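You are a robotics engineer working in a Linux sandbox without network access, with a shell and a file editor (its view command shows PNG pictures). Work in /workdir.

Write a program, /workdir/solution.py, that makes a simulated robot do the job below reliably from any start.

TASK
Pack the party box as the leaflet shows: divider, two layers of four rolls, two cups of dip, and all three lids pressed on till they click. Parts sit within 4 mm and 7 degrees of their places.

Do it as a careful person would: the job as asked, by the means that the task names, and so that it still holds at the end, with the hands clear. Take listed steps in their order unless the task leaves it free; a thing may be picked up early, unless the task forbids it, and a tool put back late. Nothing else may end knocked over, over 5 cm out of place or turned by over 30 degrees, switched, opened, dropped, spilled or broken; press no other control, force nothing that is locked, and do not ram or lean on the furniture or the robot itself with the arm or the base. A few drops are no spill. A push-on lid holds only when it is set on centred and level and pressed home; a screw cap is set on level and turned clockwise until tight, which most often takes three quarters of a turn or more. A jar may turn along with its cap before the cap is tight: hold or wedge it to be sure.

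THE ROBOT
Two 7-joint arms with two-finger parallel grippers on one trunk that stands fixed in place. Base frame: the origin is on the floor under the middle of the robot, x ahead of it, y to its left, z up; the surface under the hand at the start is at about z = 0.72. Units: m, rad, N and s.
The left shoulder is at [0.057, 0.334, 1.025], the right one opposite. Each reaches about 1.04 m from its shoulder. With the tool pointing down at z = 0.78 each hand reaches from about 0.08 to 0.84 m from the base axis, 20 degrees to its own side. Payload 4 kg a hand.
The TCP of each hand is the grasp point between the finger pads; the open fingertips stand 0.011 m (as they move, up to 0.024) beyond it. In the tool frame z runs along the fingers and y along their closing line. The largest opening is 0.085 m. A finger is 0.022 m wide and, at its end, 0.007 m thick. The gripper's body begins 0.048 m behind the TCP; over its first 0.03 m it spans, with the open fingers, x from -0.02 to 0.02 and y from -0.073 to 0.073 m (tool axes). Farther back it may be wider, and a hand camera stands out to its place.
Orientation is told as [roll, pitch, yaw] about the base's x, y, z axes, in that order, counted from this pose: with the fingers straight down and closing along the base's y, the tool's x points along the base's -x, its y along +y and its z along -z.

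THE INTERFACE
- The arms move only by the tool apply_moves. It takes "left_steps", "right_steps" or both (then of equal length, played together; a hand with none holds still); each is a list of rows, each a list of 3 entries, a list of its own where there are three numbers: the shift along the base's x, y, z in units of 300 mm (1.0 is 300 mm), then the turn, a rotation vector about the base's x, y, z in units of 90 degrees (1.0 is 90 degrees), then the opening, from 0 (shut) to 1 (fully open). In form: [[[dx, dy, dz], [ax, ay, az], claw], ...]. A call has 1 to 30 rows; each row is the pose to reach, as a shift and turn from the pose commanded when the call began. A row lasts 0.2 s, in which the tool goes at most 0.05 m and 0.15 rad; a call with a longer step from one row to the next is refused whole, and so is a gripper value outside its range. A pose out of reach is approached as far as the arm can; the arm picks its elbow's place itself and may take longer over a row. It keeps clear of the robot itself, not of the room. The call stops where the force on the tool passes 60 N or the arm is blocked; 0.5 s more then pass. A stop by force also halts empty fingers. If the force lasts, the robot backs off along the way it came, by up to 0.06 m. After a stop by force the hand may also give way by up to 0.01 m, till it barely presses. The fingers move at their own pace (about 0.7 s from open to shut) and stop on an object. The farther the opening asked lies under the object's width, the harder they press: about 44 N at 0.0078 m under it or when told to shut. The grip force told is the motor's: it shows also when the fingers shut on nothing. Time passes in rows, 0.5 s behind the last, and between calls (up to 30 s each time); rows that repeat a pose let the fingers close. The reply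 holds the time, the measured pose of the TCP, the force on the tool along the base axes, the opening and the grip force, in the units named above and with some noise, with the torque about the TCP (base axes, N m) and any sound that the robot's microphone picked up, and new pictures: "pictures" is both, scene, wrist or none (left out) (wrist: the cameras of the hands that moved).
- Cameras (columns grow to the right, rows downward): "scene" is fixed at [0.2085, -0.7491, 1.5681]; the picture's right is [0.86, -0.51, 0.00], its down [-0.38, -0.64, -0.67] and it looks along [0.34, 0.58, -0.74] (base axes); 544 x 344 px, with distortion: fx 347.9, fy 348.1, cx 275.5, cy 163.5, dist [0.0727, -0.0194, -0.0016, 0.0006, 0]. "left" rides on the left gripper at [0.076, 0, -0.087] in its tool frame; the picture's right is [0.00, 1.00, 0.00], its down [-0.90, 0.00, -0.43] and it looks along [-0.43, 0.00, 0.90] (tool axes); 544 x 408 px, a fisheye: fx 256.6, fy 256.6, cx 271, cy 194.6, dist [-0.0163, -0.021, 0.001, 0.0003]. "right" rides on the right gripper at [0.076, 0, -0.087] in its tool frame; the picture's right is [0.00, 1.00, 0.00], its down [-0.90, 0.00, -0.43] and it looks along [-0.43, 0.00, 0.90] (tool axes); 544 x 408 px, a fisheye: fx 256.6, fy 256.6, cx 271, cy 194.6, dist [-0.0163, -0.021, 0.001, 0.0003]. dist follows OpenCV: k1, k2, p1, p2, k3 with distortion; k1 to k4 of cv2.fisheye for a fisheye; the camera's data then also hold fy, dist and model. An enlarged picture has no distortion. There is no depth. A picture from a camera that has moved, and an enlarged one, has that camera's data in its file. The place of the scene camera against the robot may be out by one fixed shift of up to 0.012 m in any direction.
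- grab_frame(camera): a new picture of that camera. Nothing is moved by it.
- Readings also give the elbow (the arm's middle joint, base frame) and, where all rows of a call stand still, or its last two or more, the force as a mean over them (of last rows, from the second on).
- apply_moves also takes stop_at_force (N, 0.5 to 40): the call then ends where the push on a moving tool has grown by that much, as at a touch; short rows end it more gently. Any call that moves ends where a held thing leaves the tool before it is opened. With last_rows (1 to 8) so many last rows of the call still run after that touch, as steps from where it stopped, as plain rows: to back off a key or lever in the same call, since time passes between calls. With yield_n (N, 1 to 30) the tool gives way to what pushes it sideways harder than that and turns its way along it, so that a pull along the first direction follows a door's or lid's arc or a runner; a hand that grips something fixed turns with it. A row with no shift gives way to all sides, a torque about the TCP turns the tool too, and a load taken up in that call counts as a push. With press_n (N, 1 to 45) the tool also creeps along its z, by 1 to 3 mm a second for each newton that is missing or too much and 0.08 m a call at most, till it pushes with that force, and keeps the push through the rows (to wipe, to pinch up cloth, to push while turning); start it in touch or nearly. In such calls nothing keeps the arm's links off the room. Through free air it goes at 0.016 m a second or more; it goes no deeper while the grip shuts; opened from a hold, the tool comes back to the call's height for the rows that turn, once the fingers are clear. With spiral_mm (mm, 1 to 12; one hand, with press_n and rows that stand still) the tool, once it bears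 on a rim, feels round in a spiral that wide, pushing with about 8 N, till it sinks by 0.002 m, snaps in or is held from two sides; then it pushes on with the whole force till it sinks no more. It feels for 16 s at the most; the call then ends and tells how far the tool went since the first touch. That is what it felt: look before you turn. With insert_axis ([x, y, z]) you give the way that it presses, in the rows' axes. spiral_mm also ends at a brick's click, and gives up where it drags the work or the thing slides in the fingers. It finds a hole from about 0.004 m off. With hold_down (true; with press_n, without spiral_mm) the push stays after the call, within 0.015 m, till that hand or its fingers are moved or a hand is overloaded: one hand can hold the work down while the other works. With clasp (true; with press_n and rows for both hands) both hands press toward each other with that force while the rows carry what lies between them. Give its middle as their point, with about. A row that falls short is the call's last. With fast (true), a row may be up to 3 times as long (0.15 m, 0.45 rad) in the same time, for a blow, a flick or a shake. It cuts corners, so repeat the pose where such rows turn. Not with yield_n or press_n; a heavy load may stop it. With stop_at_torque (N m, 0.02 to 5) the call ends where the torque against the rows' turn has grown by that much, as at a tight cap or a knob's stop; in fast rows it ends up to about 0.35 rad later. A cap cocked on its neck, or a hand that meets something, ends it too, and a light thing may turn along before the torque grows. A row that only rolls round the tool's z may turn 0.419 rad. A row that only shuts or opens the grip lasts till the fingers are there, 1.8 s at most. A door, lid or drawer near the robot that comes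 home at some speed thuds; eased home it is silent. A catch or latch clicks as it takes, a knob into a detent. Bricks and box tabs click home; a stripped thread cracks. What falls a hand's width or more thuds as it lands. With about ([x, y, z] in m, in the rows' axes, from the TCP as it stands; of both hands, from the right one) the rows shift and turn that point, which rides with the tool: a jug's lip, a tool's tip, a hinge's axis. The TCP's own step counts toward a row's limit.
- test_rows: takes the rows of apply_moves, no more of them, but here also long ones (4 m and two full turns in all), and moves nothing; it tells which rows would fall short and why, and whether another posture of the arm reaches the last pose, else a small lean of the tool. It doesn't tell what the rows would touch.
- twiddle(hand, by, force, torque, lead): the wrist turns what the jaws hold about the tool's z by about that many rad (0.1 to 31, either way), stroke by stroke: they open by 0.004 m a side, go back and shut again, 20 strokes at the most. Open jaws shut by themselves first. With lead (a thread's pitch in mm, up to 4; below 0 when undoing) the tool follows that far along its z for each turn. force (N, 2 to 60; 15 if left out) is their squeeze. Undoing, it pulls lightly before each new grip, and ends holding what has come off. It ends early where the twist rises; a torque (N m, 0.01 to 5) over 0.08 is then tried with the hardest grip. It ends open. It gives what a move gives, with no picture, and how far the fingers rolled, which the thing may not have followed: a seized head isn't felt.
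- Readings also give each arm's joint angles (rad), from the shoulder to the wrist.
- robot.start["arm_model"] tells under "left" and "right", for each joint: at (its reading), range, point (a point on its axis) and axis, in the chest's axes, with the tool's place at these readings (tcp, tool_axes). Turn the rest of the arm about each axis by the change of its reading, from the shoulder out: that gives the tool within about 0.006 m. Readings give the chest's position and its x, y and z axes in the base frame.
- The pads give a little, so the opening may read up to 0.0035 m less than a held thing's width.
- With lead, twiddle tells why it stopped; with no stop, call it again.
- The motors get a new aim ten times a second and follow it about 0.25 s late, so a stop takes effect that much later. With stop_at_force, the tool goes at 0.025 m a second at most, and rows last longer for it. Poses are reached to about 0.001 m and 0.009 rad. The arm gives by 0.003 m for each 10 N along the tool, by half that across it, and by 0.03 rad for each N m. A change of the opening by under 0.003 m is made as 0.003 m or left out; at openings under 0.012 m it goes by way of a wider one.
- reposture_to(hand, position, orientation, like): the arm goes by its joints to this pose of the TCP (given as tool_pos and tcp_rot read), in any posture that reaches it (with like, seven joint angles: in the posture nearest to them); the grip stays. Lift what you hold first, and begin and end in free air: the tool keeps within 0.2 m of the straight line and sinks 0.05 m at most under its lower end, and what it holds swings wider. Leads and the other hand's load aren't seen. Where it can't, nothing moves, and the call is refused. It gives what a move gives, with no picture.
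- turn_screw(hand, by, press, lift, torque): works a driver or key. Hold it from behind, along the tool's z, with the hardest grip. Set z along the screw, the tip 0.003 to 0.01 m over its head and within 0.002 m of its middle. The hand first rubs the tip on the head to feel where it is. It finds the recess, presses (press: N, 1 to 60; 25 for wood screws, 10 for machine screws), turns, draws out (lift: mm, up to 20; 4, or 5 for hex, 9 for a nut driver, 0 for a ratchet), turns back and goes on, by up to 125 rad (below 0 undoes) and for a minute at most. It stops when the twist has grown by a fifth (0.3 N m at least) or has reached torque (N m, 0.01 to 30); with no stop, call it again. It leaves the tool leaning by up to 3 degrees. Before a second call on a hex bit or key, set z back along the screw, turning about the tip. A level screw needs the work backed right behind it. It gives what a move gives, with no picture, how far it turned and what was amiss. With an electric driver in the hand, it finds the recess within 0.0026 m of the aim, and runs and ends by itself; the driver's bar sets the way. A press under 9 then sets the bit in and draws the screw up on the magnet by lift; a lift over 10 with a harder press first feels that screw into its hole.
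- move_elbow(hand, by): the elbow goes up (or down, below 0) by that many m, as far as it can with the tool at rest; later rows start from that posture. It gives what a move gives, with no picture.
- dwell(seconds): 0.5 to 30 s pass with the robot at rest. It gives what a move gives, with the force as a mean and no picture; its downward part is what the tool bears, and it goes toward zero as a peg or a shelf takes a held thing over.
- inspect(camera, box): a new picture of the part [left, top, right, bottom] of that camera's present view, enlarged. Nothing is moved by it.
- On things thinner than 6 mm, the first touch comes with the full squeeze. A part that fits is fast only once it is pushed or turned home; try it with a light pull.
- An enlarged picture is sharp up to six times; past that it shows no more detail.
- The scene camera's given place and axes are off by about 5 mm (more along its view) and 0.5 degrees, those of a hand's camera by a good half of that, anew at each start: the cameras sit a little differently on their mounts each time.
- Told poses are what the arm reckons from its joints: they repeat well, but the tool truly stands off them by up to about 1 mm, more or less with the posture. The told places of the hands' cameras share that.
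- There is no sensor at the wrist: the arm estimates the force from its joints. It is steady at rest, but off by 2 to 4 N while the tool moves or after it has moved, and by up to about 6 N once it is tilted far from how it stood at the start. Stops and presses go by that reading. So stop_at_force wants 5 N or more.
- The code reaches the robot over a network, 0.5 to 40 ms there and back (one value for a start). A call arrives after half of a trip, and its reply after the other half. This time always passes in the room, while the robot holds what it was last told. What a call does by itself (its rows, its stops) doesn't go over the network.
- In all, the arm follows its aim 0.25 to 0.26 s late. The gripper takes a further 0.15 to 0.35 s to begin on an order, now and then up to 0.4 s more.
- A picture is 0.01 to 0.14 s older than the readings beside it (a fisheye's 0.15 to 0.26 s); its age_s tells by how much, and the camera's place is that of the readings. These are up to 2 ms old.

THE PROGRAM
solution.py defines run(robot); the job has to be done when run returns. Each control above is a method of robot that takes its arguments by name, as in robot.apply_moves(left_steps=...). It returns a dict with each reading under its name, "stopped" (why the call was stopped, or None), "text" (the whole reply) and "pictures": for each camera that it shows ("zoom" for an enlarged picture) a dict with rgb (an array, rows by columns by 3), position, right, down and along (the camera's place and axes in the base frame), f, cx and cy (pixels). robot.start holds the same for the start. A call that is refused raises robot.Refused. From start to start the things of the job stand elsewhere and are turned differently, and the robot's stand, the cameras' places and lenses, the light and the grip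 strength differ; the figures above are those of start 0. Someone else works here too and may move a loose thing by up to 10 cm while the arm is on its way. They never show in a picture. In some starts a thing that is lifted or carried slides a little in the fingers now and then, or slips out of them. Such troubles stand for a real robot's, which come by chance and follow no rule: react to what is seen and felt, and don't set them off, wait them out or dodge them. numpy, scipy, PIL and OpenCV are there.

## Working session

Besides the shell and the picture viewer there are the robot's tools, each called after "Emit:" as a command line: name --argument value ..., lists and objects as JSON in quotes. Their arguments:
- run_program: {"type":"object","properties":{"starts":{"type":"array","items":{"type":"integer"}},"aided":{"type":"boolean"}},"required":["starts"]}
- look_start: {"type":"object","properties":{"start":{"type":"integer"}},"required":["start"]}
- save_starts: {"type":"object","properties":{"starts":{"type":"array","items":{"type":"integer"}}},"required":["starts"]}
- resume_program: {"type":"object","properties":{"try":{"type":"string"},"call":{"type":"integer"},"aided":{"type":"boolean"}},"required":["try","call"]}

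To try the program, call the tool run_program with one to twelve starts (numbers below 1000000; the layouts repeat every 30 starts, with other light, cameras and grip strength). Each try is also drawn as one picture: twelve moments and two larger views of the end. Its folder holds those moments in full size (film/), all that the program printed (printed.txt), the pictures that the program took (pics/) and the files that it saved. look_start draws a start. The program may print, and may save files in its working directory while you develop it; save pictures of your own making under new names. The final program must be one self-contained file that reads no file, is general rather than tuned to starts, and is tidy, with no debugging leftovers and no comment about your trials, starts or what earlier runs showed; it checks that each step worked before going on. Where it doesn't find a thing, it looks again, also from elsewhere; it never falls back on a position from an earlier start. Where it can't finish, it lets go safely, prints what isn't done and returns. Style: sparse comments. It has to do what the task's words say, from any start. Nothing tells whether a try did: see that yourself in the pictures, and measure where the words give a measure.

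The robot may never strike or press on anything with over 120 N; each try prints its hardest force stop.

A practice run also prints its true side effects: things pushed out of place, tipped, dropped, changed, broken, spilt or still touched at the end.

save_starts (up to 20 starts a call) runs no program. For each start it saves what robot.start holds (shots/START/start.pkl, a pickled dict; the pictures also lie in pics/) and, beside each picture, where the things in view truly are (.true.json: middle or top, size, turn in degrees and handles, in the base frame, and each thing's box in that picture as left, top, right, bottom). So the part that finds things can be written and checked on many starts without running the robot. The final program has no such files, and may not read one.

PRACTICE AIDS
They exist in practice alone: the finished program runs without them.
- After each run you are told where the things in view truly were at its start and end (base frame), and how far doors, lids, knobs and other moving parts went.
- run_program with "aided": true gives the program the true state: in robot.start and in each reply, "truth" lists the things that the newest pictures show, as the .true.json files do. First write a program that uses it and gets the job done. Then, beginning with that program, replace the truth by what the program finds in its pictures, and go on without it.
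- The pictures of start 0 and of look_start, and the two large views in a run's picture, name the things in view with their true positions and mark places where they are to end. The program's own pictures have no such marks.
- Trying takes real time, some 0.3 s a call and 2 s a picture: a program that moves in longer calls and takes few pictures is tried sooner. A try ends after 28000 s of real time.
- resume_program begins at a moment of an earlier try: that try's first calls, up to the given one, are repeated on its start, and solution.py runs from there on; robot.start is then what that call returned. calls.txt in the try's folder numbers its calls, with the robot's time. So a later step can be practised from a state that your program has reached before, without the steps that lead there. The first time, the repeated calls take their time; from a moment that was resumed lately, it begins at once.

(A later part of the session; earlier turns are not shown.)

```bash
cd /workdir; wc dev/src/*; cat dev/src/1core.py dev/src/2fit.py
```

```text
  325  1684 13895 dev/src/1core.py
  163  1197  8506 dev/src/2fit.py
  190   990  6547 dev/src/3shapes.py
  612  3418 29062 dev/src/4job.py
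 1290  7289 58010 total
"""Packs the party box in the leaflet's order, measuring everything with the hand cameras."""
import cv2
import numpy as np
from scipy.fft import fft2, ifft2
from scipy.ndimage import gaussian_filter, gaussian_filter1d, map_coordinates, maximum_filter
from scipy.optimize import least_squares
from scipy.spatial.transform import Rotation as Rot

MM = 0.001
DEG = np.pi / 180
X, Y, Z = np.eye(3)

TABLE = 0.72
FLOOR = TABLE + 4 * MM
RIM = TABLE + 62 * MM

FULL = 85.3 * MM
WRIST = 0.309
NEAREST, REACH = 0.28, 0.72
CAMERA = np.array([0.076, 0, -0.087])
DOWN = Rot.from_euler('y', np.pi)


class Trouble(Exception):
    """The job cannot go on."""


class Slip(Exception):
    """The part is no longer in the hand."""


def unit(v):
    return v / np.linalg.norm(v, axis=-1, keepdims=True)


def heading(angle):
    return np.array([np.cos(angle), np.sin(angle), 0])


def wrap(angle, period=np.pi):
    return (angle + period / 2) % period - period / 2


def level(point, z):
    return np.array([point[0], point[1], z])


def apart(a, b):
    return np.hypot(a[0] - b[0], a[1] - b[1])


def tips(opening):
    """How far the fingertips stand beyond the TCP."""
    return np.sqrt(0.0575 ** 2 - (0.037 - (FULL - opening) / 2) ** 2) - 0.033


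def turned(yaw, lean=(0, 0, 0)):
    return Rot.from_rotvec(lean) * Rot.from_rotvec(yaw * Z)


def handy(yaw):
    """This yaw or its opposite, whichever keeps the hand's camera off the robot's side."""
    return 160 * DEG + wrap(yaw - 160 * DEG)


class Pose:
    """Place of a thing: position, yaw, and a lean about the base's x and y."""

    def __init__(self, at, yaw=0.0, lean=(0.0, 0.0, 0.0), score=0.0):
        self.at, self.yaw, self.lean, self.score = np.array(at, float), yaw, np.array(lean, float), score
        self.rot = turned(yaw, lean)
        self.tilt = np.linalg.norm(lean)

    @classmethod
    def of(cls, at, rot):
        up = rot.apply(Z)
        axis = np.cross(Z, up)
        lean = axis * np.arccos(np.clip(up[2], -1, 1)) / max(np.linalg.norm(axis), 1e-12)
        return cls(at, (Rot.from_rotvec(-lean) * rot).as_rotvec()[2], lean)

    def __call__(self, local):
        return self.at + self.rot.apply(local)

    def local(self, point):
        return self.rot.inv().apply(point - self.at)

    def moved(self, by):
        return Pose(self.at + by, self.yaw, self.lean)


class View:
    """A picture with its camera, corrected for the way the camera sits on its mount."""

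    def __init__(self, picture, arm):
        self.picture = picture
        self.rgb = picture['rgb'].astype(np.float32)
        u, _, vt = np.linalg.svd(np.array([picture['right'], picture['down'], picture['along']]).T)
        self.told_axes = u @ vt
        self.focal = np.array([picture['f'], picture.get('fy', picture['f'])])
        self.centre = np.array([picture['cx'], picture['cy']]) - 0.5
        self.fisheye = picture.get('model') == 'fisheye'
        self.hand, self.opening = Pose.of(arm.pos, arm.rot), arm.width
        self.load = arm.load and (arm.carried(), arm.load.bulk)
        self.mount(arm.mount)

    def mount(self, error):
        self.eye = self.picture['position'] + self.told_axes @ error[:3]
        self.axes = self.told_axes @ Rot.from_rotvec(error[3:]).as_matrix()

    def project(self, points):
        c = (points - self.eye) @ self.axes
        if not self.fisheye:
            return c[..., :2] / np.maximum(c[..., 2:], 1e-6) * self.focal + self.centre
        r = np.maximum(np.linalg.norm(c[..., :2], axis=-1, keepdims=True), 1e-9)
        t = np.arctan2(r, c[..., 2:])
        return c[..., :2] / r * t * np.polyval(np.r_[self.picture['dist'][::-1], 1], t * t) * self.focal + self.centre

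    def pixel(self, points):
        return np.median(np.linalg.norm(points - self.eye, axis=-1)) / self.focal[0]

    def hides(self, frame, blocks, points):
        eye, ray = frame.local(self.eye), (points - self.eye) @ frame.rot.as_matrix() + 1e-9
        hidden = False
        for low, high in blocks:
            a, b = (low - eye) / ray, (high - eye) / ray
            enter, leave = np.minimum(a, b).max(-1), np.maximum(a, b).min(-1)
            hidden = hidden | (enter < leave) & (0 < leave) & (leave < 0.97)
        return hidden

    def sees(self, points):
        """Whether points lie in the picture and not behind the hand or its load."""
        uv = self.project(points)
        rows, cols = self.rgb.shape[:2]
        ok = (uv > 3).all(-1) & (uv[..., 0] < cols - 4) & (uv[..., 1] < rows - 4)
        ok &= unit(points - self.eye) @ self.axes[:, 2] > np.cos(60 * DEG)
        w, t = self.opening / 2, -tips(self.opening)
        blocks = [((-0.038, -0.045, 0.06), (0.04, 0.045, 0.3)), ((-0.02, -0.075, 0.048), (0.02, 0.075, 0.08))]
        for s in (-1, 1):
            blocks += [((-0.0125, s * (w - 0.001), t - 0.001), (0.0125, s * (w + 0.015), t + 0.039)),
                       ((-0.02, s * min(w + 0.002, 0.02), t + 0.038), (0.02, s * (w + 0.036), 0.05))]
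        ok &= ~self.hides(self.hand, blocks, points)
        if self.load:
            ok &= ~self.hides(*self.load, points)
        return ok

    def sample(self, image, points):
        uv = self.project(points)
        return map_coordinates(image, [uv[..., 1], uv[..., 0]], order=1, mode='nearest')

    def colour(self, points):
        """The median shares of red, green and blue at these points."""
        rgb = np.stack([self.sample(self.rgb[..., i], points) for i in range(3)], -1)
        return np.median(rgb / (rgb.sum(-1, keepdims=True) + 15), 0)


PARKS = {side: (np.array([0.48, y, 1.28]), turned(np.pi, -40 * DEG * Y)) for side, y in (('left', 0.36), ('right', -0.5))}


class Arm:
    def __init__(self, robot, side):
        self.robot, self.side, self.reply = robot, side, robot.start
        self.model = robot.start['arm_model'][side]
        self.chest = np.array(robot.start['chest position'])
        self.shoulder = self.chest + self.model['point'][1]
        self.mount = np.zeros(6)
        self.opening = FULL
        self.load = self.grasp = self.source = None
        self.clicks = 0

    def read(self, name):
        return np.array(self.reply[f'{self.side}_{name}'])

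    pos = property(lambda self: self.read('tool_pos'))
    rot = property(lambda self: Rot.from_euler('xyz', self.read('tcp_rot')))
    width = property(lambda self: float(self.read('gripper_width')))
    squeeze = property(lambda self: float(self.read('gripper_force')))

    def tool_at(self, joints):
        p, r = np.array(self.model['tcp']), Rot.from_matrix(np.array(self.model['tool_axes']).T)
        for i in range(6, -1, -1):
            turn = Rot.from_rotvec(np.array(self.model['axis'][i]) * (joints[i] - self.model['at'][i]))
            p, r = self.model['point'][i] + turn.apply(p - self.model['point'][i]), turn * r
        return p + self.chest, r * DOWN.inv()

    def stretch(self, p, r):
        return np.linalg.norm(p + WRIST * r.apply(Z) - self.shoulder)

    def strain(self, targets, pitch=0.0, margin=0.0):
        """By how much the worst of these poses is too far from the shoulder, or too near."""
        spans = [self.stretch(t.at, t.rot * Rot.from_rotvec(pitch * Y)) for t in targets]
        return max(max(spans) - REACH + margin, NEAREST + margin - min(spans), 0)

    def pitch(self, targets):
        """The least turn about the closing line with which the hand reaches all these poses."""
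        return min(np.arange(-24, 25, 2) * DEG, key=lambda angle: 100 * self.strain(targets, angle) + abs(angle))

    def posture(self, p, r):
        """Goes to a pose with the elbow up and the wrist in the middle of its range."""
        def miss(joints):
            a, b = self.tool_at(joints)
            return np.r_[a - p, 0.3 * (b * r.inv()).as_rotvec(), 0.002 * joints[2]]
        like = least_squares(miss, [0, 0.6, 0, 1.4, 0, 1.1, 0]).x
        self.reply = self.robot.reposture_to(hand=self.side, position=[float(a) for a in p],
                                             orientation=r.as_euler('xyz').tolist(), like=like.tolist())

    def raise_elbow(self):
        """Keeps the elbow up, away from whatever stands beside the table."""
        axis = unit(self.pos + WRIST * self.rot.apply(Z) - self.shoulder)
        out = self.read('elbow') - self.shoulder
        out -= (out @ axis) * axis
        sag = np.linalg.norm(out) * np.hypot(*axis[:2]) - out[2]
        if sag > 10 * MM:
            self.reply = self.robot.move_elbow(hand=self.side, by=float(sag))
            log('  elbow', self.side, round(sag / MM), np.round((self.read('elbow') - self.shoulder - (self.read('elbow') - self.shoulder) @ axis * axis - out) / MM))

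    def play(self, rows, **options):
        """Plays (shift, turn) rows; tells why they were stopped, if they were."""
        claw = float(np.clip(self.opening / FULL, 0, 1))
        steps = [[(np.asarray(d) / 0.3).tolist(), (np.asarray(t) / (np.pi / 2)).tolist(), claw] for d, t in rows]
        self.reply = self.robot.apply_moves(**{self.side + '_steps': steps}, **options)
        stopped = self.reply['stopped']
        self.clicks += any(word in str(self.reply.get('heard')) for word in ('snap', 'click'))
        log('HEARD', self.reply['heard']) if self.reply.get('heard') else None
        log('STOP', stopped[:110]) if stopped else None
        if stopped and self.load and 'left the tool' in stopped:
            raise Slip
        return stopped

    def shift(self, by, turn=(0, 0, 0), step=0.035, hold=0, **options):
        by, turn = np.asarray(by, float), np.asarray(turn, float)
        count = int(max(1, np.ceil(np.linalg.norm(by) / step), np.ceil(np.linalg.norm(turn) / 0.14)))
        while count:
            part = min(count, 30 - hold)
            rows = [(by * (i + 1) / count, turn * (i + 1) / count) for i in range(part)]
            by, turn, count = by - rows[-1][0], turn - rows[-1][1], count - part
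            stopped = self.play(rows + rows[-1:] * (0 if count else hold), **options)
            if stopped:
                return stopped
        return None

    def go(self, p, r=None, **options):
        if r is None:
            return self.shift(p - self.pos, **options)
        return self.shift(p - self.pos, (r * self.rot.inv()).as_rotvec(), **options)

    def travel(self, p, r, hold=0):
        """Moves in free air: up first, or down last."""
        if self.pos[2] < self.clear() - 3 * MM:
            self.free(level(self.pos, self.clear()), self.rot)
        self.raise_elbow()
        if p[2] < self.clear() - 3 * MM:
            self.free(level(p, self.clear()), r)
        self.free(p, r, hold)

    def free(self, p, r, hold=0):
        stopped = self.go(p, r, hold=hold)
        if stopped:
            raise Trouble(f'the {self.side} arm was stopped: {stopped}')

    def clear(self):
        """The height of the TCP at which the hand and its load pass over everything."""
        below = self.pos[2] - self.carried().at[2] + self.load.height if self.load else 0
        return RIM + max(50 * MM, below + 14 * MM)

    def settle(self, p, r, within=0.5 * MM, pivot=(0, 0, 0)):
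        """Homes in on a pose, judged at a pivot of the hand. Tiny steps are ignored by the arm unless it hops."""
        for _ in range(20):
            miss = p + r.apply(pivot) - self.pos - self.rot.apply(pivot)
            twist = (r * self.rot.inv()).as_rotvec()
            leaning = np.hypot(*twist[:2]) > 0.6 * DEG
            if np.hypot(*miss[:2]) < within and abs(miss[2]) < 0.7 * MM and abs(twist[2]) < within * 10 and not leaning:
                return
            step = miss * (1.0 if np.linalg.norm(miss) > MM else 0.4)
            turn = twist * (0.7 * leaning, 0.7 * leaning, 0.7)
            back = 0.8 * DEG * Z * (abs(twist[2]) >= within * 10)
            self.play([(step + 2 * MM * Z, turn - back), (step, turn)])

    def wait(self, rows=1, **options):
        return self.play([(np.zeros(3), np.zeros(3))] * rows, **options)

    def grip(self, opening):
        self.opening = opening
        self.wait()

    def hold(self, pose):
        self.grasp = self.rot.inv().apply(pose.at - self.pos), self.rot.inv() * pose.rot

    def carried(self):
        return Pose.of(self.pos + self.rot.apply(self.grasp[0]), self.rot * self.grasp[1])

    def hand_for(self, goal):
        """The pose of the hand at which its load is at the goal."""
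        r = goal.rot * self.grasp[1].inv()
        return goal.at - r.apply(self.grasp[0]), r

    def let_go(self, opening):
        self.load = None
        self.grip(opening)

    def park(self):
        self.travel(level(self.pos, max(self.pos[2], RIM + 0.15)), self.rot)
        self.travel(*PARKS[self.side])

    def look(self, point, height, yaw=np.pi, ahead=0.03, side=0.0, tilt=0.0):
        """A picture from above a point, leaning as far as the reach demands."""
        axis = np.cross(Z, unit(level(self.shoulder - point, 0)))
        for lean in np.arange(0, 46, 3) * DEG:
            r = Rot.from_rotvec(axis * lean) * turned(yaw, -tilt * Y)
            p = point + (r * DOWN).apply(np.array([ahead, side, -height]) - CAMERA)
            p[2] = max(p[2], self.clear() - 10 * MM + 0.05 * lean)
            if self.stretch(p, r) < REACH:
                break
        self.travel(p, r, hold=4)
        return self.view()

    def view(self):
        return View(self.robot.grab_frame(camera=self.side)['pictures'][self.side], self)

    def zoom(self, wide, points):
        """An enlarged picture of these points, from the pose at which `wide` was taken."""
        uv = wide.project(points)
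        middle, half = (uv.min(0) + uv.max(0)) / 2, max(np.ptp(uv, axis=0).max() / 2, 20)
        size = np.array(wide.rgb.shape[1::-1]) - 1
        box = np.r_[np.clip(middle - half, 0, size - 20), np.clip(middle + half, 20, size)]
        return View(self.robot.inspect(camera=self.side, box=[int(a) for a in box])['pictures']['zoom'], self)


# An outline has a row for each edge point: place, outward and lengthwise direction, and kind.
# The kind is the width of a bright line, or one of these:
FADES, EITHER = 0.0, -1.0

def line(a, b, outward, width=0.0, step=3 * MM):
    a, b = np.array(a, float), np.array(b, float)
    t = np.linspace(0, 1, max(int(np.linalg.norm(b - a) / step) + 2, 5))[:, None]
    return np.c_[a + t * (b - a), np.tile(np.r_[outward, unit(b - a), width], (len(t), 1))]


def rectangle(length, breadth, z, width=0.0, corner=8 * MM):
    a, b = length / 2, breadth / 2
    sides = [line((corner - a, s * b, z), (a - corner, s * b, z), s * Y, width) for s in (-1, 1)]
    return np.vstack(sides + [line((s * a, corner - b, z), (s * a, b - corner, z), s * X, width) for s in (-1, 1)])


def circle(radius, z, width=0.0, count=72):
    out = np.array([heading(a) for a in np.arange(count) * 2 * np.pi / count])
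    return np.c_[radius * out + z * Z, out, np.cross(Z, out), np.full(count, width)]


def bound(rings, eye, pick):
    """The outermost or innermost of several (radius, height) rings, as seen from the eye."""
    circles = np.array([circle(radius, z) for radius, z in rings])
    spans = [(radius * eye[2] - z * (circles[0, :, 3:6] @ eye)) / (eye[2] - z) for radius, z in rings]
    return circles[pick(spans, axis=0), np.arange(circles.shape[1])]


def block(size, eye, step=3 * MM):
    """The silhouette of a block, as seen from the eye."""
    half = np.array(size) / 2
    centre, edges = -half[2] * Z, []
    for i, along in enumerate(np.eye(3)):
        for signs in ((1, 1), (1, -1), (-1, 1), (-1, -1)):
            corner = np.insert(signs, i, 0)
            if (corner * (eye - centre) > half).sum() == 1:
                middle, run = centre + corner * half, along * max(half[i] - 2 * MM, 0.2 * MM)
                outward = unit(np.cross(along, middle - eye))
                outward *= np.sign(outward @ (middle - centre))
                edges.append(line(middle - run, middle + run, outward, step=min(step, np.linalg.norm(run) / 7)))
    return np.vstack(edges)


def trace(view, image, points, outward, along, widths, reach):
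    """How far out each edge is found from where it is expected, and how strong it is."""
    pixel = view.pixel(points)
    d, reach = pixel / 3, max(reach, 1.2 * pixel)
    margin = max(widths.max(), 0) / 2 + 4 * pixel
    offsets = np.arange(-int((reach + margin) / d), int((reach + margin) / d) + 1) * d
    spread = np.linspace(-1.2 * MM, 1.2 * MM, 5)
    grid = (points[:, None, None] + outward[:, None, None] * offsets[:, None, None]
            + along[:, None, None] * spread[:, None])
    slope = gaussian_filter1d(view.sample(image, grid).mean(2), 2.0, axis=1, order=1) * 3
    near = slope[:, np.abs(offsets) <= reach]
    slope[(widths == EITHER) & (near.max(1) > -near.min(1))] *= -1
    n, k = np.arange(len(points))[:, None], np.arange(len(offsets))
    half = np.where(widths > 0, np.maximum(np.round(widths / 2 / d), 3), 0).astype(int)[:, None]
    falls = np.maximum(-slope[n, np.clip(k + half, 0, k[-1])], 0)
    rises = np.maximum(slope[n, np.clip(k - half, 0, k[-1])], 0)
    strength = np.where(half > 0, np.sqrt(rises * falls), falls) * (np.abs(offsets) <= reach)
    best = strength.argmax(1)[:, None]

    def peak(curve, near):
        window = np.clip(near + np.arange(-2, 3), 1, k[-1] - 1)
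        i = np.take_along_axis(window, curve[n, window].argmax(1)[:, None], 1)
        a, b, c = curve[n, i - 1], curve[n, i], curve[n, i + 1]
        return (offsets[i] + d * np.clip((a - c) / np.minimum(2 * (a - 2 * b + c), -1e-9), -1, 1))[:, 0]

    outer = peak(-slope, best + half)
    return np.where(widths > 0, (outer + peak(slope, best - half)) / 2, outer), strength[n, best][:, 0]


def fit(views, shape, pose, free='xya', reaches=(4, 2, 1.2, 0.8), mount=None):
    """Moves an outline onto the edges in the views; a given camera mount is refined in place with it.

    `free` names what may change, in the thing's own axes: x, y, z, a (yaw), r (roll), p (pitch).
    The pose's score is the share of its visible edges that were met.
    """
    index = [i for i, name in enumerate('xyzrpa') if name in free]
    images = [shape.tone(view.rgb) for view in views]

    def posed(x):
        change = np.zeros(6)
        change[index] = x[:len(index)]
        shift, turn = turned(pose.yaw).apply(change.reshape(2, 3))
        if mount is not None:
            mount[:] = x[len(index):]
            for view in views:
                view.mount(mount)
        return Pose(pose.at + shift, pose.yaw + turn[2], pose.lean + level(turn, 0))

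    for reach in reaches:
        found, expected = [], 0
        for view, image in zip(views, images):
            edges = shape.outline(pose.local(view.eye))
            edges = edges[view.sees(pose(edges[:, :3]))]
            expected += len(edges)
            if len(edges) < 8:
                continue
            points, outward, along = pose(edges[:, :3]), pose.rot.apply(edges[:, 3:6]), pose.rot.apply(edges[:, 6:9])
            offset, strength = trace(view, image, points, outward, along, edges[:, 9], reach * MM)
            points = points + outward * offset[:, None]
            uv = view.project(points)
            normal = (view.project(points + along * MM) - uv)[:, ::-1] * (1, -1)
            normal /= ((view.project(points + outward * MM) - uv) * normal).sum(1, keepdims=True) + 1e-9
            normal /= shape.slack + shape.blur * view.pixel(points) / MM
            keep = strength > shape.contrast
            found.append((view, edges[keep, :3], uv[keep], normal[keep]))
        if sum(len(f[1]) for f in found) < 12:
            return pose.moved(0)

        def misses(x):
            trial = posed(x)
            gaps = [((view.project(trial(p)) - uv) * normal).sum(1) for view, p, uv, normal in found]
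            return np.concatenate(gaps + [0.08 * (x - start) / MM])

        start = np.r_[np.zeros(len(index)), mount if mount is not None else []]
        result = least_squares(misses, start, loss='cauchy', f_scale=max(0.5, reach / 3), x_scale=MM, max_nfev=25)
        pose = posed(result.x)
    pose.score = (np.abs(result.fun[:-len(start)]) < 1).sum() / expected
    pose.misses = result.fun[:-len(start)]
    return pose


def search(view, shape, centre, radius, count):
    """Likely places of a shape that lies level near `centre`, by matching edge directions on a map of the view."""
    step = 1.5 * MM
    n = cv2.getOptimalDFTSize(int(2 * (radius + shape.size) / step))
    ticks = (np.arange(n) - n // 2) * step
    edges = shape.outline(10 * Z)
    plane = edges[:, 2].max()
    edges = edges[edges[:, 2] > plane - 2 * MM]
    grid = centre + np.stack([*np.meshgrid(ticks, ticks, indexing='ij'), np.full((n, n), plane)], -1)
    image = view.sample(shape.tone(view.rgb), grid).astype(np.float32)
    gx, gy = np.gradient(cv2.GaussianBlur(image, None, 0.7))
    field = (gx + 1j * gy) ** 2 / (gx ** 2 + gy ** 2 + shape.faint ** 2) * view.sees(grid)
    spectrum = fft2((gaussian_filter(field.real, 1.0) + 1j * gaussian_filter(field.imag, 1.0)).astype(np.complex64))
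    yaws = np.arange(0, np.pi, 2.5 * DEG) if 'a' in shape.free else [0.0]
    maps = []
    for yaw in yaws:
        place, outward = ((edges[:, i] + 1j * edges[:, i + 1]) * np.exp(1j * yaw) for i in (0, 3))
        kernel = np.zeros((n, n), np.complex64)
        np.add.at(kernel, tuple(np.round(a / step).astype(int) for a in (place.real, place.imag)), outward ** 2)
        maps.append(ifft2(spectrum * np.conj(fft2(kernel))).real / len(edges))
    match, which = np.max(maps, 0), np.argmax(maps, 0)
    match[np.linalg.norm(grid - centre, axis=-1) > radius] = 0
    peaks = np.argwhere((match == maximum_filter(match, 9)) & (match > 0.12))
    peaks = sorted(map(tuple, peaks), key=lambda at: -match[at])[:count]
    return [Pose(grid[at] - plane * Z, yaws[which[at]]) for at in peaks]


def detect(view, shape, centre, radius, count=10):
    """All such things near `centre`, the best fit first. Large ones also show their height."""
    free = shape.free + 'z' * (shape.size > 0.08)
    found = [fit([view], shape, guess, free, (4, 2, 1.2)) for guess in search(view, shape, centre, radius, count)]
    kept = []
    for pose in sorted(found, key=lambda pose: -pose.score):
        alone = all(apart(pose.at, other.at) > shape.spacing for other in kept)
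        if alone and abs(pose.at[2] - centre[2]) < 15 * MM and shape.is_at(view, pose):
            kept.append(pose)
    return kept
```

```bash
cd /workdir; cat dev/src/3shapes.py; cat dev/dbg.py; cat dev/build.sh; cat /tmp/e.py; cat dev/l.sh
```

```text
def paleness(rgb):
    return rgb[..., 1:].mean(-1)


def yellowness(rgb):
    return rgb[..., 1] - rgb[..., 2]


def yellow_share(rgb):
    return 200 * yellowness(rgb) / (rgb[..., 1] + rgb[..., 2] + 20)


def blueness(rgb):
    return rgb[..., 2] - rgb[..., 0]


def solid(x, y, depth):
    return [(np.array([-x, -y, -depth]) * MM, np.array([x, y, 0]) * MM)]


class Shape:
    """A kind of thing. Its origin is the middle of its top, and the fingers close along its y."""
    tone = staticmethod(paleness)
    contrast, faint, sure = 2.0, 4.0, 0.6
    slack, blur, spacing = 0.25, 0.4, 45 * MM
    free, loose = 'xya', 'xyzarp'

    @classmethod
    def is_at(cls, view, pose):
        points = pose(cls.outline(pose.local(view.eye))[:, :3])
        return pose.score > cls.sure and view.sees(points).mean() > 0.3 and cls.tinted(view, pose)

    @staticmethod
    def tinted(view, pose):
        return True


class Box(Shape):
    """Its x points to the rolls' end."""
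    name, height, size = 'box', 58 * MM, 0.125
    spacing, slot, ribs = 0.11, -35 * MM, -14 * MM

    @staticmethod
    def outline(eye):
        return rectangle(203.2 * MM, 123.2 * MM, 0, 2 * MM)

    @classmethod
    def ribbed(cls, view, pose):
        """How much the ribs of the divider's slot stand out where this pose would have them."""
        points = pose([(cls.slot + u * MM, s * v * MM, cls.ribs) for s in (-1, 1) for v in (55.5, 57, 58.5)
                       for u in (-7, -3, 0, 3, 7)])
        tones = view.sample(paleness(view.rgb), points).reshape(-1, 5)
        lines = np.minimum(tones[:, 1] - tones[:, 0], tones[:, 3] - tones[:, 4])
        return np.clip(lines, -15, 15) @ view.sees(points).reshape(-1, 5).all(1)


class ShutBox(Box):
    @staticmethod
    def outline(eye):
        return BoxLid.outline(eye) + np.r_[BoxLid.home * Z, np.zeros(7)]


class Yellow(Shape):
    tone = staticmethod(yellowness)

    @staticmethod
    def tinted(view, pose):
        red, green, blue = view.colour(pose(line(-25 * MM * X, 25 * MM * X, Y)[:, :3] - MM * Z))
        return min(red, green) > 1.35 * blue


class Divider(Yellow):
    name, height, size, bulk = 'divider', 54 * MM, 0.065, solid(59, 2, 54)
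    contrast, faint, blur, sure, loose = 2.5, 6.0, 1.0, 0.75, 'xya'
    depth, width, openings = 12 * MM, 3 * MM, (30, 10, 0)

    @staticmethod
    def outline(eye):
        return block((118 * MM, 3 * MM, 54 * MM), eye)


class HeldDivider(Divider):
    """The fingers shade it and hide its middle."""
    tone = staticmethod(yellow_share)

    @staticmethod
    def outline(eye):
        edges = block((118 * MM, 3 * MM, 54 * MM), eye, 1.5 * MM)
        return edges[(edges[:, 0] < -20 * MM) | (edges[:, 0] > 45 * MM)]


class Liner(Shape):
    name, height, size, bulk = 'liner', 26 * MM, 0.09, solid(57, 63.5, 26)
    contrast, spacing = 0.8, 0.11
    depth, width, openings = 10 * MM, 3 * MM, (25, 10, 0)

    @staticmethod
    def outline(eye):
        walls = [((-54, y, 0), (54, y, 0), Y) for y in (-62, 0, 62)]
        ribs = [((-42, y, -14), (42, y, -14), Y) for y in (-31, 31)]
        bars = [((x, s * 6, -14), (x, s * 54, -14), X) for x in (-47.5, 47.5) for s in (-1, 1)]
        return np.vstack([line(np.array(a) * MM, np.array(b) * MM, out, 3 * MM) for a, b, out in walls + ribs + bars])


class Roll(Yellow):
    """Its origin is its middle. The jaws close to less than a millimetre under its width, or they would crush it."""
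    name, height, size, bulk = 'roll', 10 * MM, 0.05, solid(42, 11, 10)
    radius, straight, axis = 9 * MM, 32.8 * MM, 1.2 * MM * Z
    contrast, faint, sure, loose = 1.5, 5.0, 0.8, 'xya'
    slack, blur, spacing = 1.0, 0.6, 18 * MM
    depth, width, openings = 4.5 * MM, 20.2 * MM, (34, 26, 20.15)

    @classmethod
    def outline(cls, eye):
        eye = eye - cls.axis
        toward, edges = unit(eye * (0, 1, 1)), []
        near, across = min(cls.radius / np.hypot(eye[1], eye[2]), 1), np.cross(X, toward)
        for s in (-1, 1):
            out = near * toward + s * np.sqrt(1 - near ** 2) * across
            edges.append(line(out * cls.radius - 30 * MM * X, out * cls.radius + 30 * MM * X, out, step=4 * MM))
            ray = unit(eye - s * cls.straight * X)
            end = unit(s * X - s * ray[0] * ray)
            for angle in np.linspace(-45, 45, 10) * DEG:
                out = end * np.cos(angle) + across * np.sin(angle)
                edges.append(np.r_[s * cls.straight * X + out * cls.radius, out, np.cross(ray, out), FADES][None])
        return np.vstack(edges) + np.r_[cls.axis, np.zeros(7)]


class Cup(Shape):
    name, height, size, bulk, radius = 'cup', 36 * MM, 0.03, solid(23, 23, 36), 25.75 * MM
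    blur, free, loose = 0.9, 'xy', 'xyz'
    depth, width, openings = 4 * MM, 50 * MM, (64, 54, 46)

    @classmethod
    def outline(cls, eye):
        rim = bound([(cls.radius, 0), (cls.radius, -3.8 * MM)], eye, np.argmax)
        dip = bound([(24.55 * MM, 0), (23.9 * MM, -7.3 * MM)], eye, np.argmin)
        dip[:, 3:6] *= -1
        return np.vstack([rim, dip])

    @staticmethod
    def tinted(view, pose):
        return view.colour(pose(circle(14 * MM, -7 * MM)[:, :3]))[0] > 0.42


class HeldCup(Cup):
    """A cup gives a little in the grip."""

    @classmethod
    def outline(cls, eye):
        edges = Cup.outline(eye)
        edges[:, 1] *= 0.98
        return edges


class CupLid(Shape):
    name, height, size, bulk, radius = 'cup lid', 9 * MM, 0.03, solid(26, 26, 9), 28.2 * MM
    contrast, free, loose = 0.7, 'xy', 'xyzrp'
    depth, width, openings = 4.5 * MM, 56 * MM, (64, 59, 53.5)

    @classmethod
    def outline(cls, eye):
        skirt = circle(cls.radius, -cls.height, EITHER)
        shown = ((eye - skirt[:, :3]) * skirt[:, 3:6]).sum(1) > 0
        return np.vstack([circle(cls.radius, 0, EITHER), skirt[shown]])

    @staticmethod
    def tinted(view, pose):
        return np.ptp(view.colour(pose(circle(12 * MM, 0)[:, :3]))) < 0.12


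IN_HAND = {Divider: HeldDivider, Cup: HeldCup}


class BoxLid(Shape):
    """Its top is that of its blue handle."""
    name, height, size, bulk, home = 'box lid', 25 * MM, 0.125, solid(28, 7, 16), 17.5 * MM
    contrast, spacing, loose = 1.2, 0.11, 'xyza'
    depth, width, openings = 10 * MM, 14 * MM, (36, 18, 0)

    @staticmethod
    def outline(eye):
        return rectangle(211 * MM, 131 * MM, -23.3 * MM, 2.4 * MM, 12 * MM)

    @staticmethod
    def tinted(view, pose):
        red, _, blue = view.colour(pose(line(-20 * MM * X, 20 * MM * X, Y)[:, :3]))
        return blue > 1.6 * red


import pickle, sys
np.set_printoptions(suppress=True, linewidth=200)
Pose.__repr__ = lambda p: f'[{p.at[0]*1e3:.1f} {p.at[1]*1e3:.1f} {p.at[2]*1e3:.1f} a{p.yaw/DEG:.1f}' + (f' l{p.lean[0]/DEG:.1f},{p.lean[1]/DEG:.1f}' if p.tilt else '') + f' s{p.score:.2f}]'
_n, _last, _chk = [0], [None], [None]
_log = open('log.txt', 'w')
def log(*a):
    print(f'{_n[0]:03d}', *a, file=_log, flush=True, end=' ' if a[0] == 'CHECK' and _last[0] else '\n')
    if a[0] == 'CHECK' and _last[0]: _chk[0] = a[2] * MM; truth(_last[0], a[1])
def truth(t, name):
    b = [x for x in t if x['name'] == 'party box']
    if not b: return print(file=_log)
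    box = Pose(level(b[0]['centre'], RIM), (b[0]['yaw'] + 180) * DEG); out = []
    for x in t:
        c = box.local(np.array(x['centre']))
        if (name in x['name']) and (name != 'roll' or apart(c, _chk[0]) < 0.016) and abs(c[0]) < 0.11 and abs(c[1]) < 0.07: out.append(f"({c[0]*1e3:.0f} {c[1]*1e3:.0f} {c[2]*1e3:.0f} a{wrap(x['yaw']*DEG-box.yaw, np.pi/2)/DEG:.0f} t{x['tilt']})")
    print('true', *out, file=_log, flush=True)
def keep(view, arm, tag):
    _n[0] += 1; name = f'{_n[0]:03d}{tag}_{sys._getframe(2).f_code.co_name if sys._getframe(2).f_code.co_name != "look" else sys._getframe(3).f_code.co_name}'
    pic = dict(view.picture); ok, png = cv2.imencode('.png', pic.pop('rgb')[:, :, ::-1]); open(name + '.png', 'wb').write(png.tobytes())
    pickle.dump(dict(picture=pic, pos=arm.pos, rot=arm.rot.as_quat(), width=arm.width, mount=arm.mount.copy(), truth=_last[0],
                     load=arm.load and (arm.load.__name__, arm.carried().at, arm.carried().rot.as_quat())), open(name + '.pkl', 'wb'))
def _view(self):
    o = self.robot.grab_frame(camera=self.side); v = View(o['pictures'][self.side], self); _last[0] = o.get('truth'); keep(v, self, self.side[0]); return v
Arm.view = _view
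_zoom = Arm.zoom
def _z(self, wide, points):
    v = _zoom(self, wide, points); keep(v, self, self.side[0] + 'z'); return v
Arm.zoom = _z
SKIP = ()
def skip(name): return any(name.startswith(s) for s in SKIP)
cd /workdir; cat dev/src/[1-4]*.py dev/dbg.py > solution.py; echo "$1" >> solution.py
cd /tmp && python - <<'P'
import runpy,builtins,dis,types
g=runpy.run_path('/workdir/solution.py')
def walk(c):
    for i in dis.get_instructions(c):
        if i.opname=='LOAD_GLOBAL' and i.argval not in g and not hasattr(builtins,i.argval): print('UNDEFINED',i.argval,c.co_name)
    for k in c.co_consts:
        if isinstance(k,types.CodeType): walk(k)
walk(compile(open('/workdir/solution.py').read(),'s','exec'))
P
def sub(f,a,b):
    s=open(f).read(); assert s.count(a)==1,(f,a,s.count(a)); open(f,'w').write(s.replace(a,b))
def between(f,a,b,new):
    s=open(f).read(); i=s.index(a); j=s.index(b,i+1) if b else len(s); open(f,'w').write(s[:i]+new+s[j:])
C,F,S,J=['/workdir/dev/src/'+n for n in ('1core.py','2fit.py','3shapes.py','4job.py')]
# l.sh [run] [width]: log(s) of the last or given run
cd /workdir; r=${1:-$(ls runs | tail -1 | cut -c1-3)}; for d in runs/${r}_*; do echo "## $d"; cut -c1-${2:-200} $d/log.txt; done
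```

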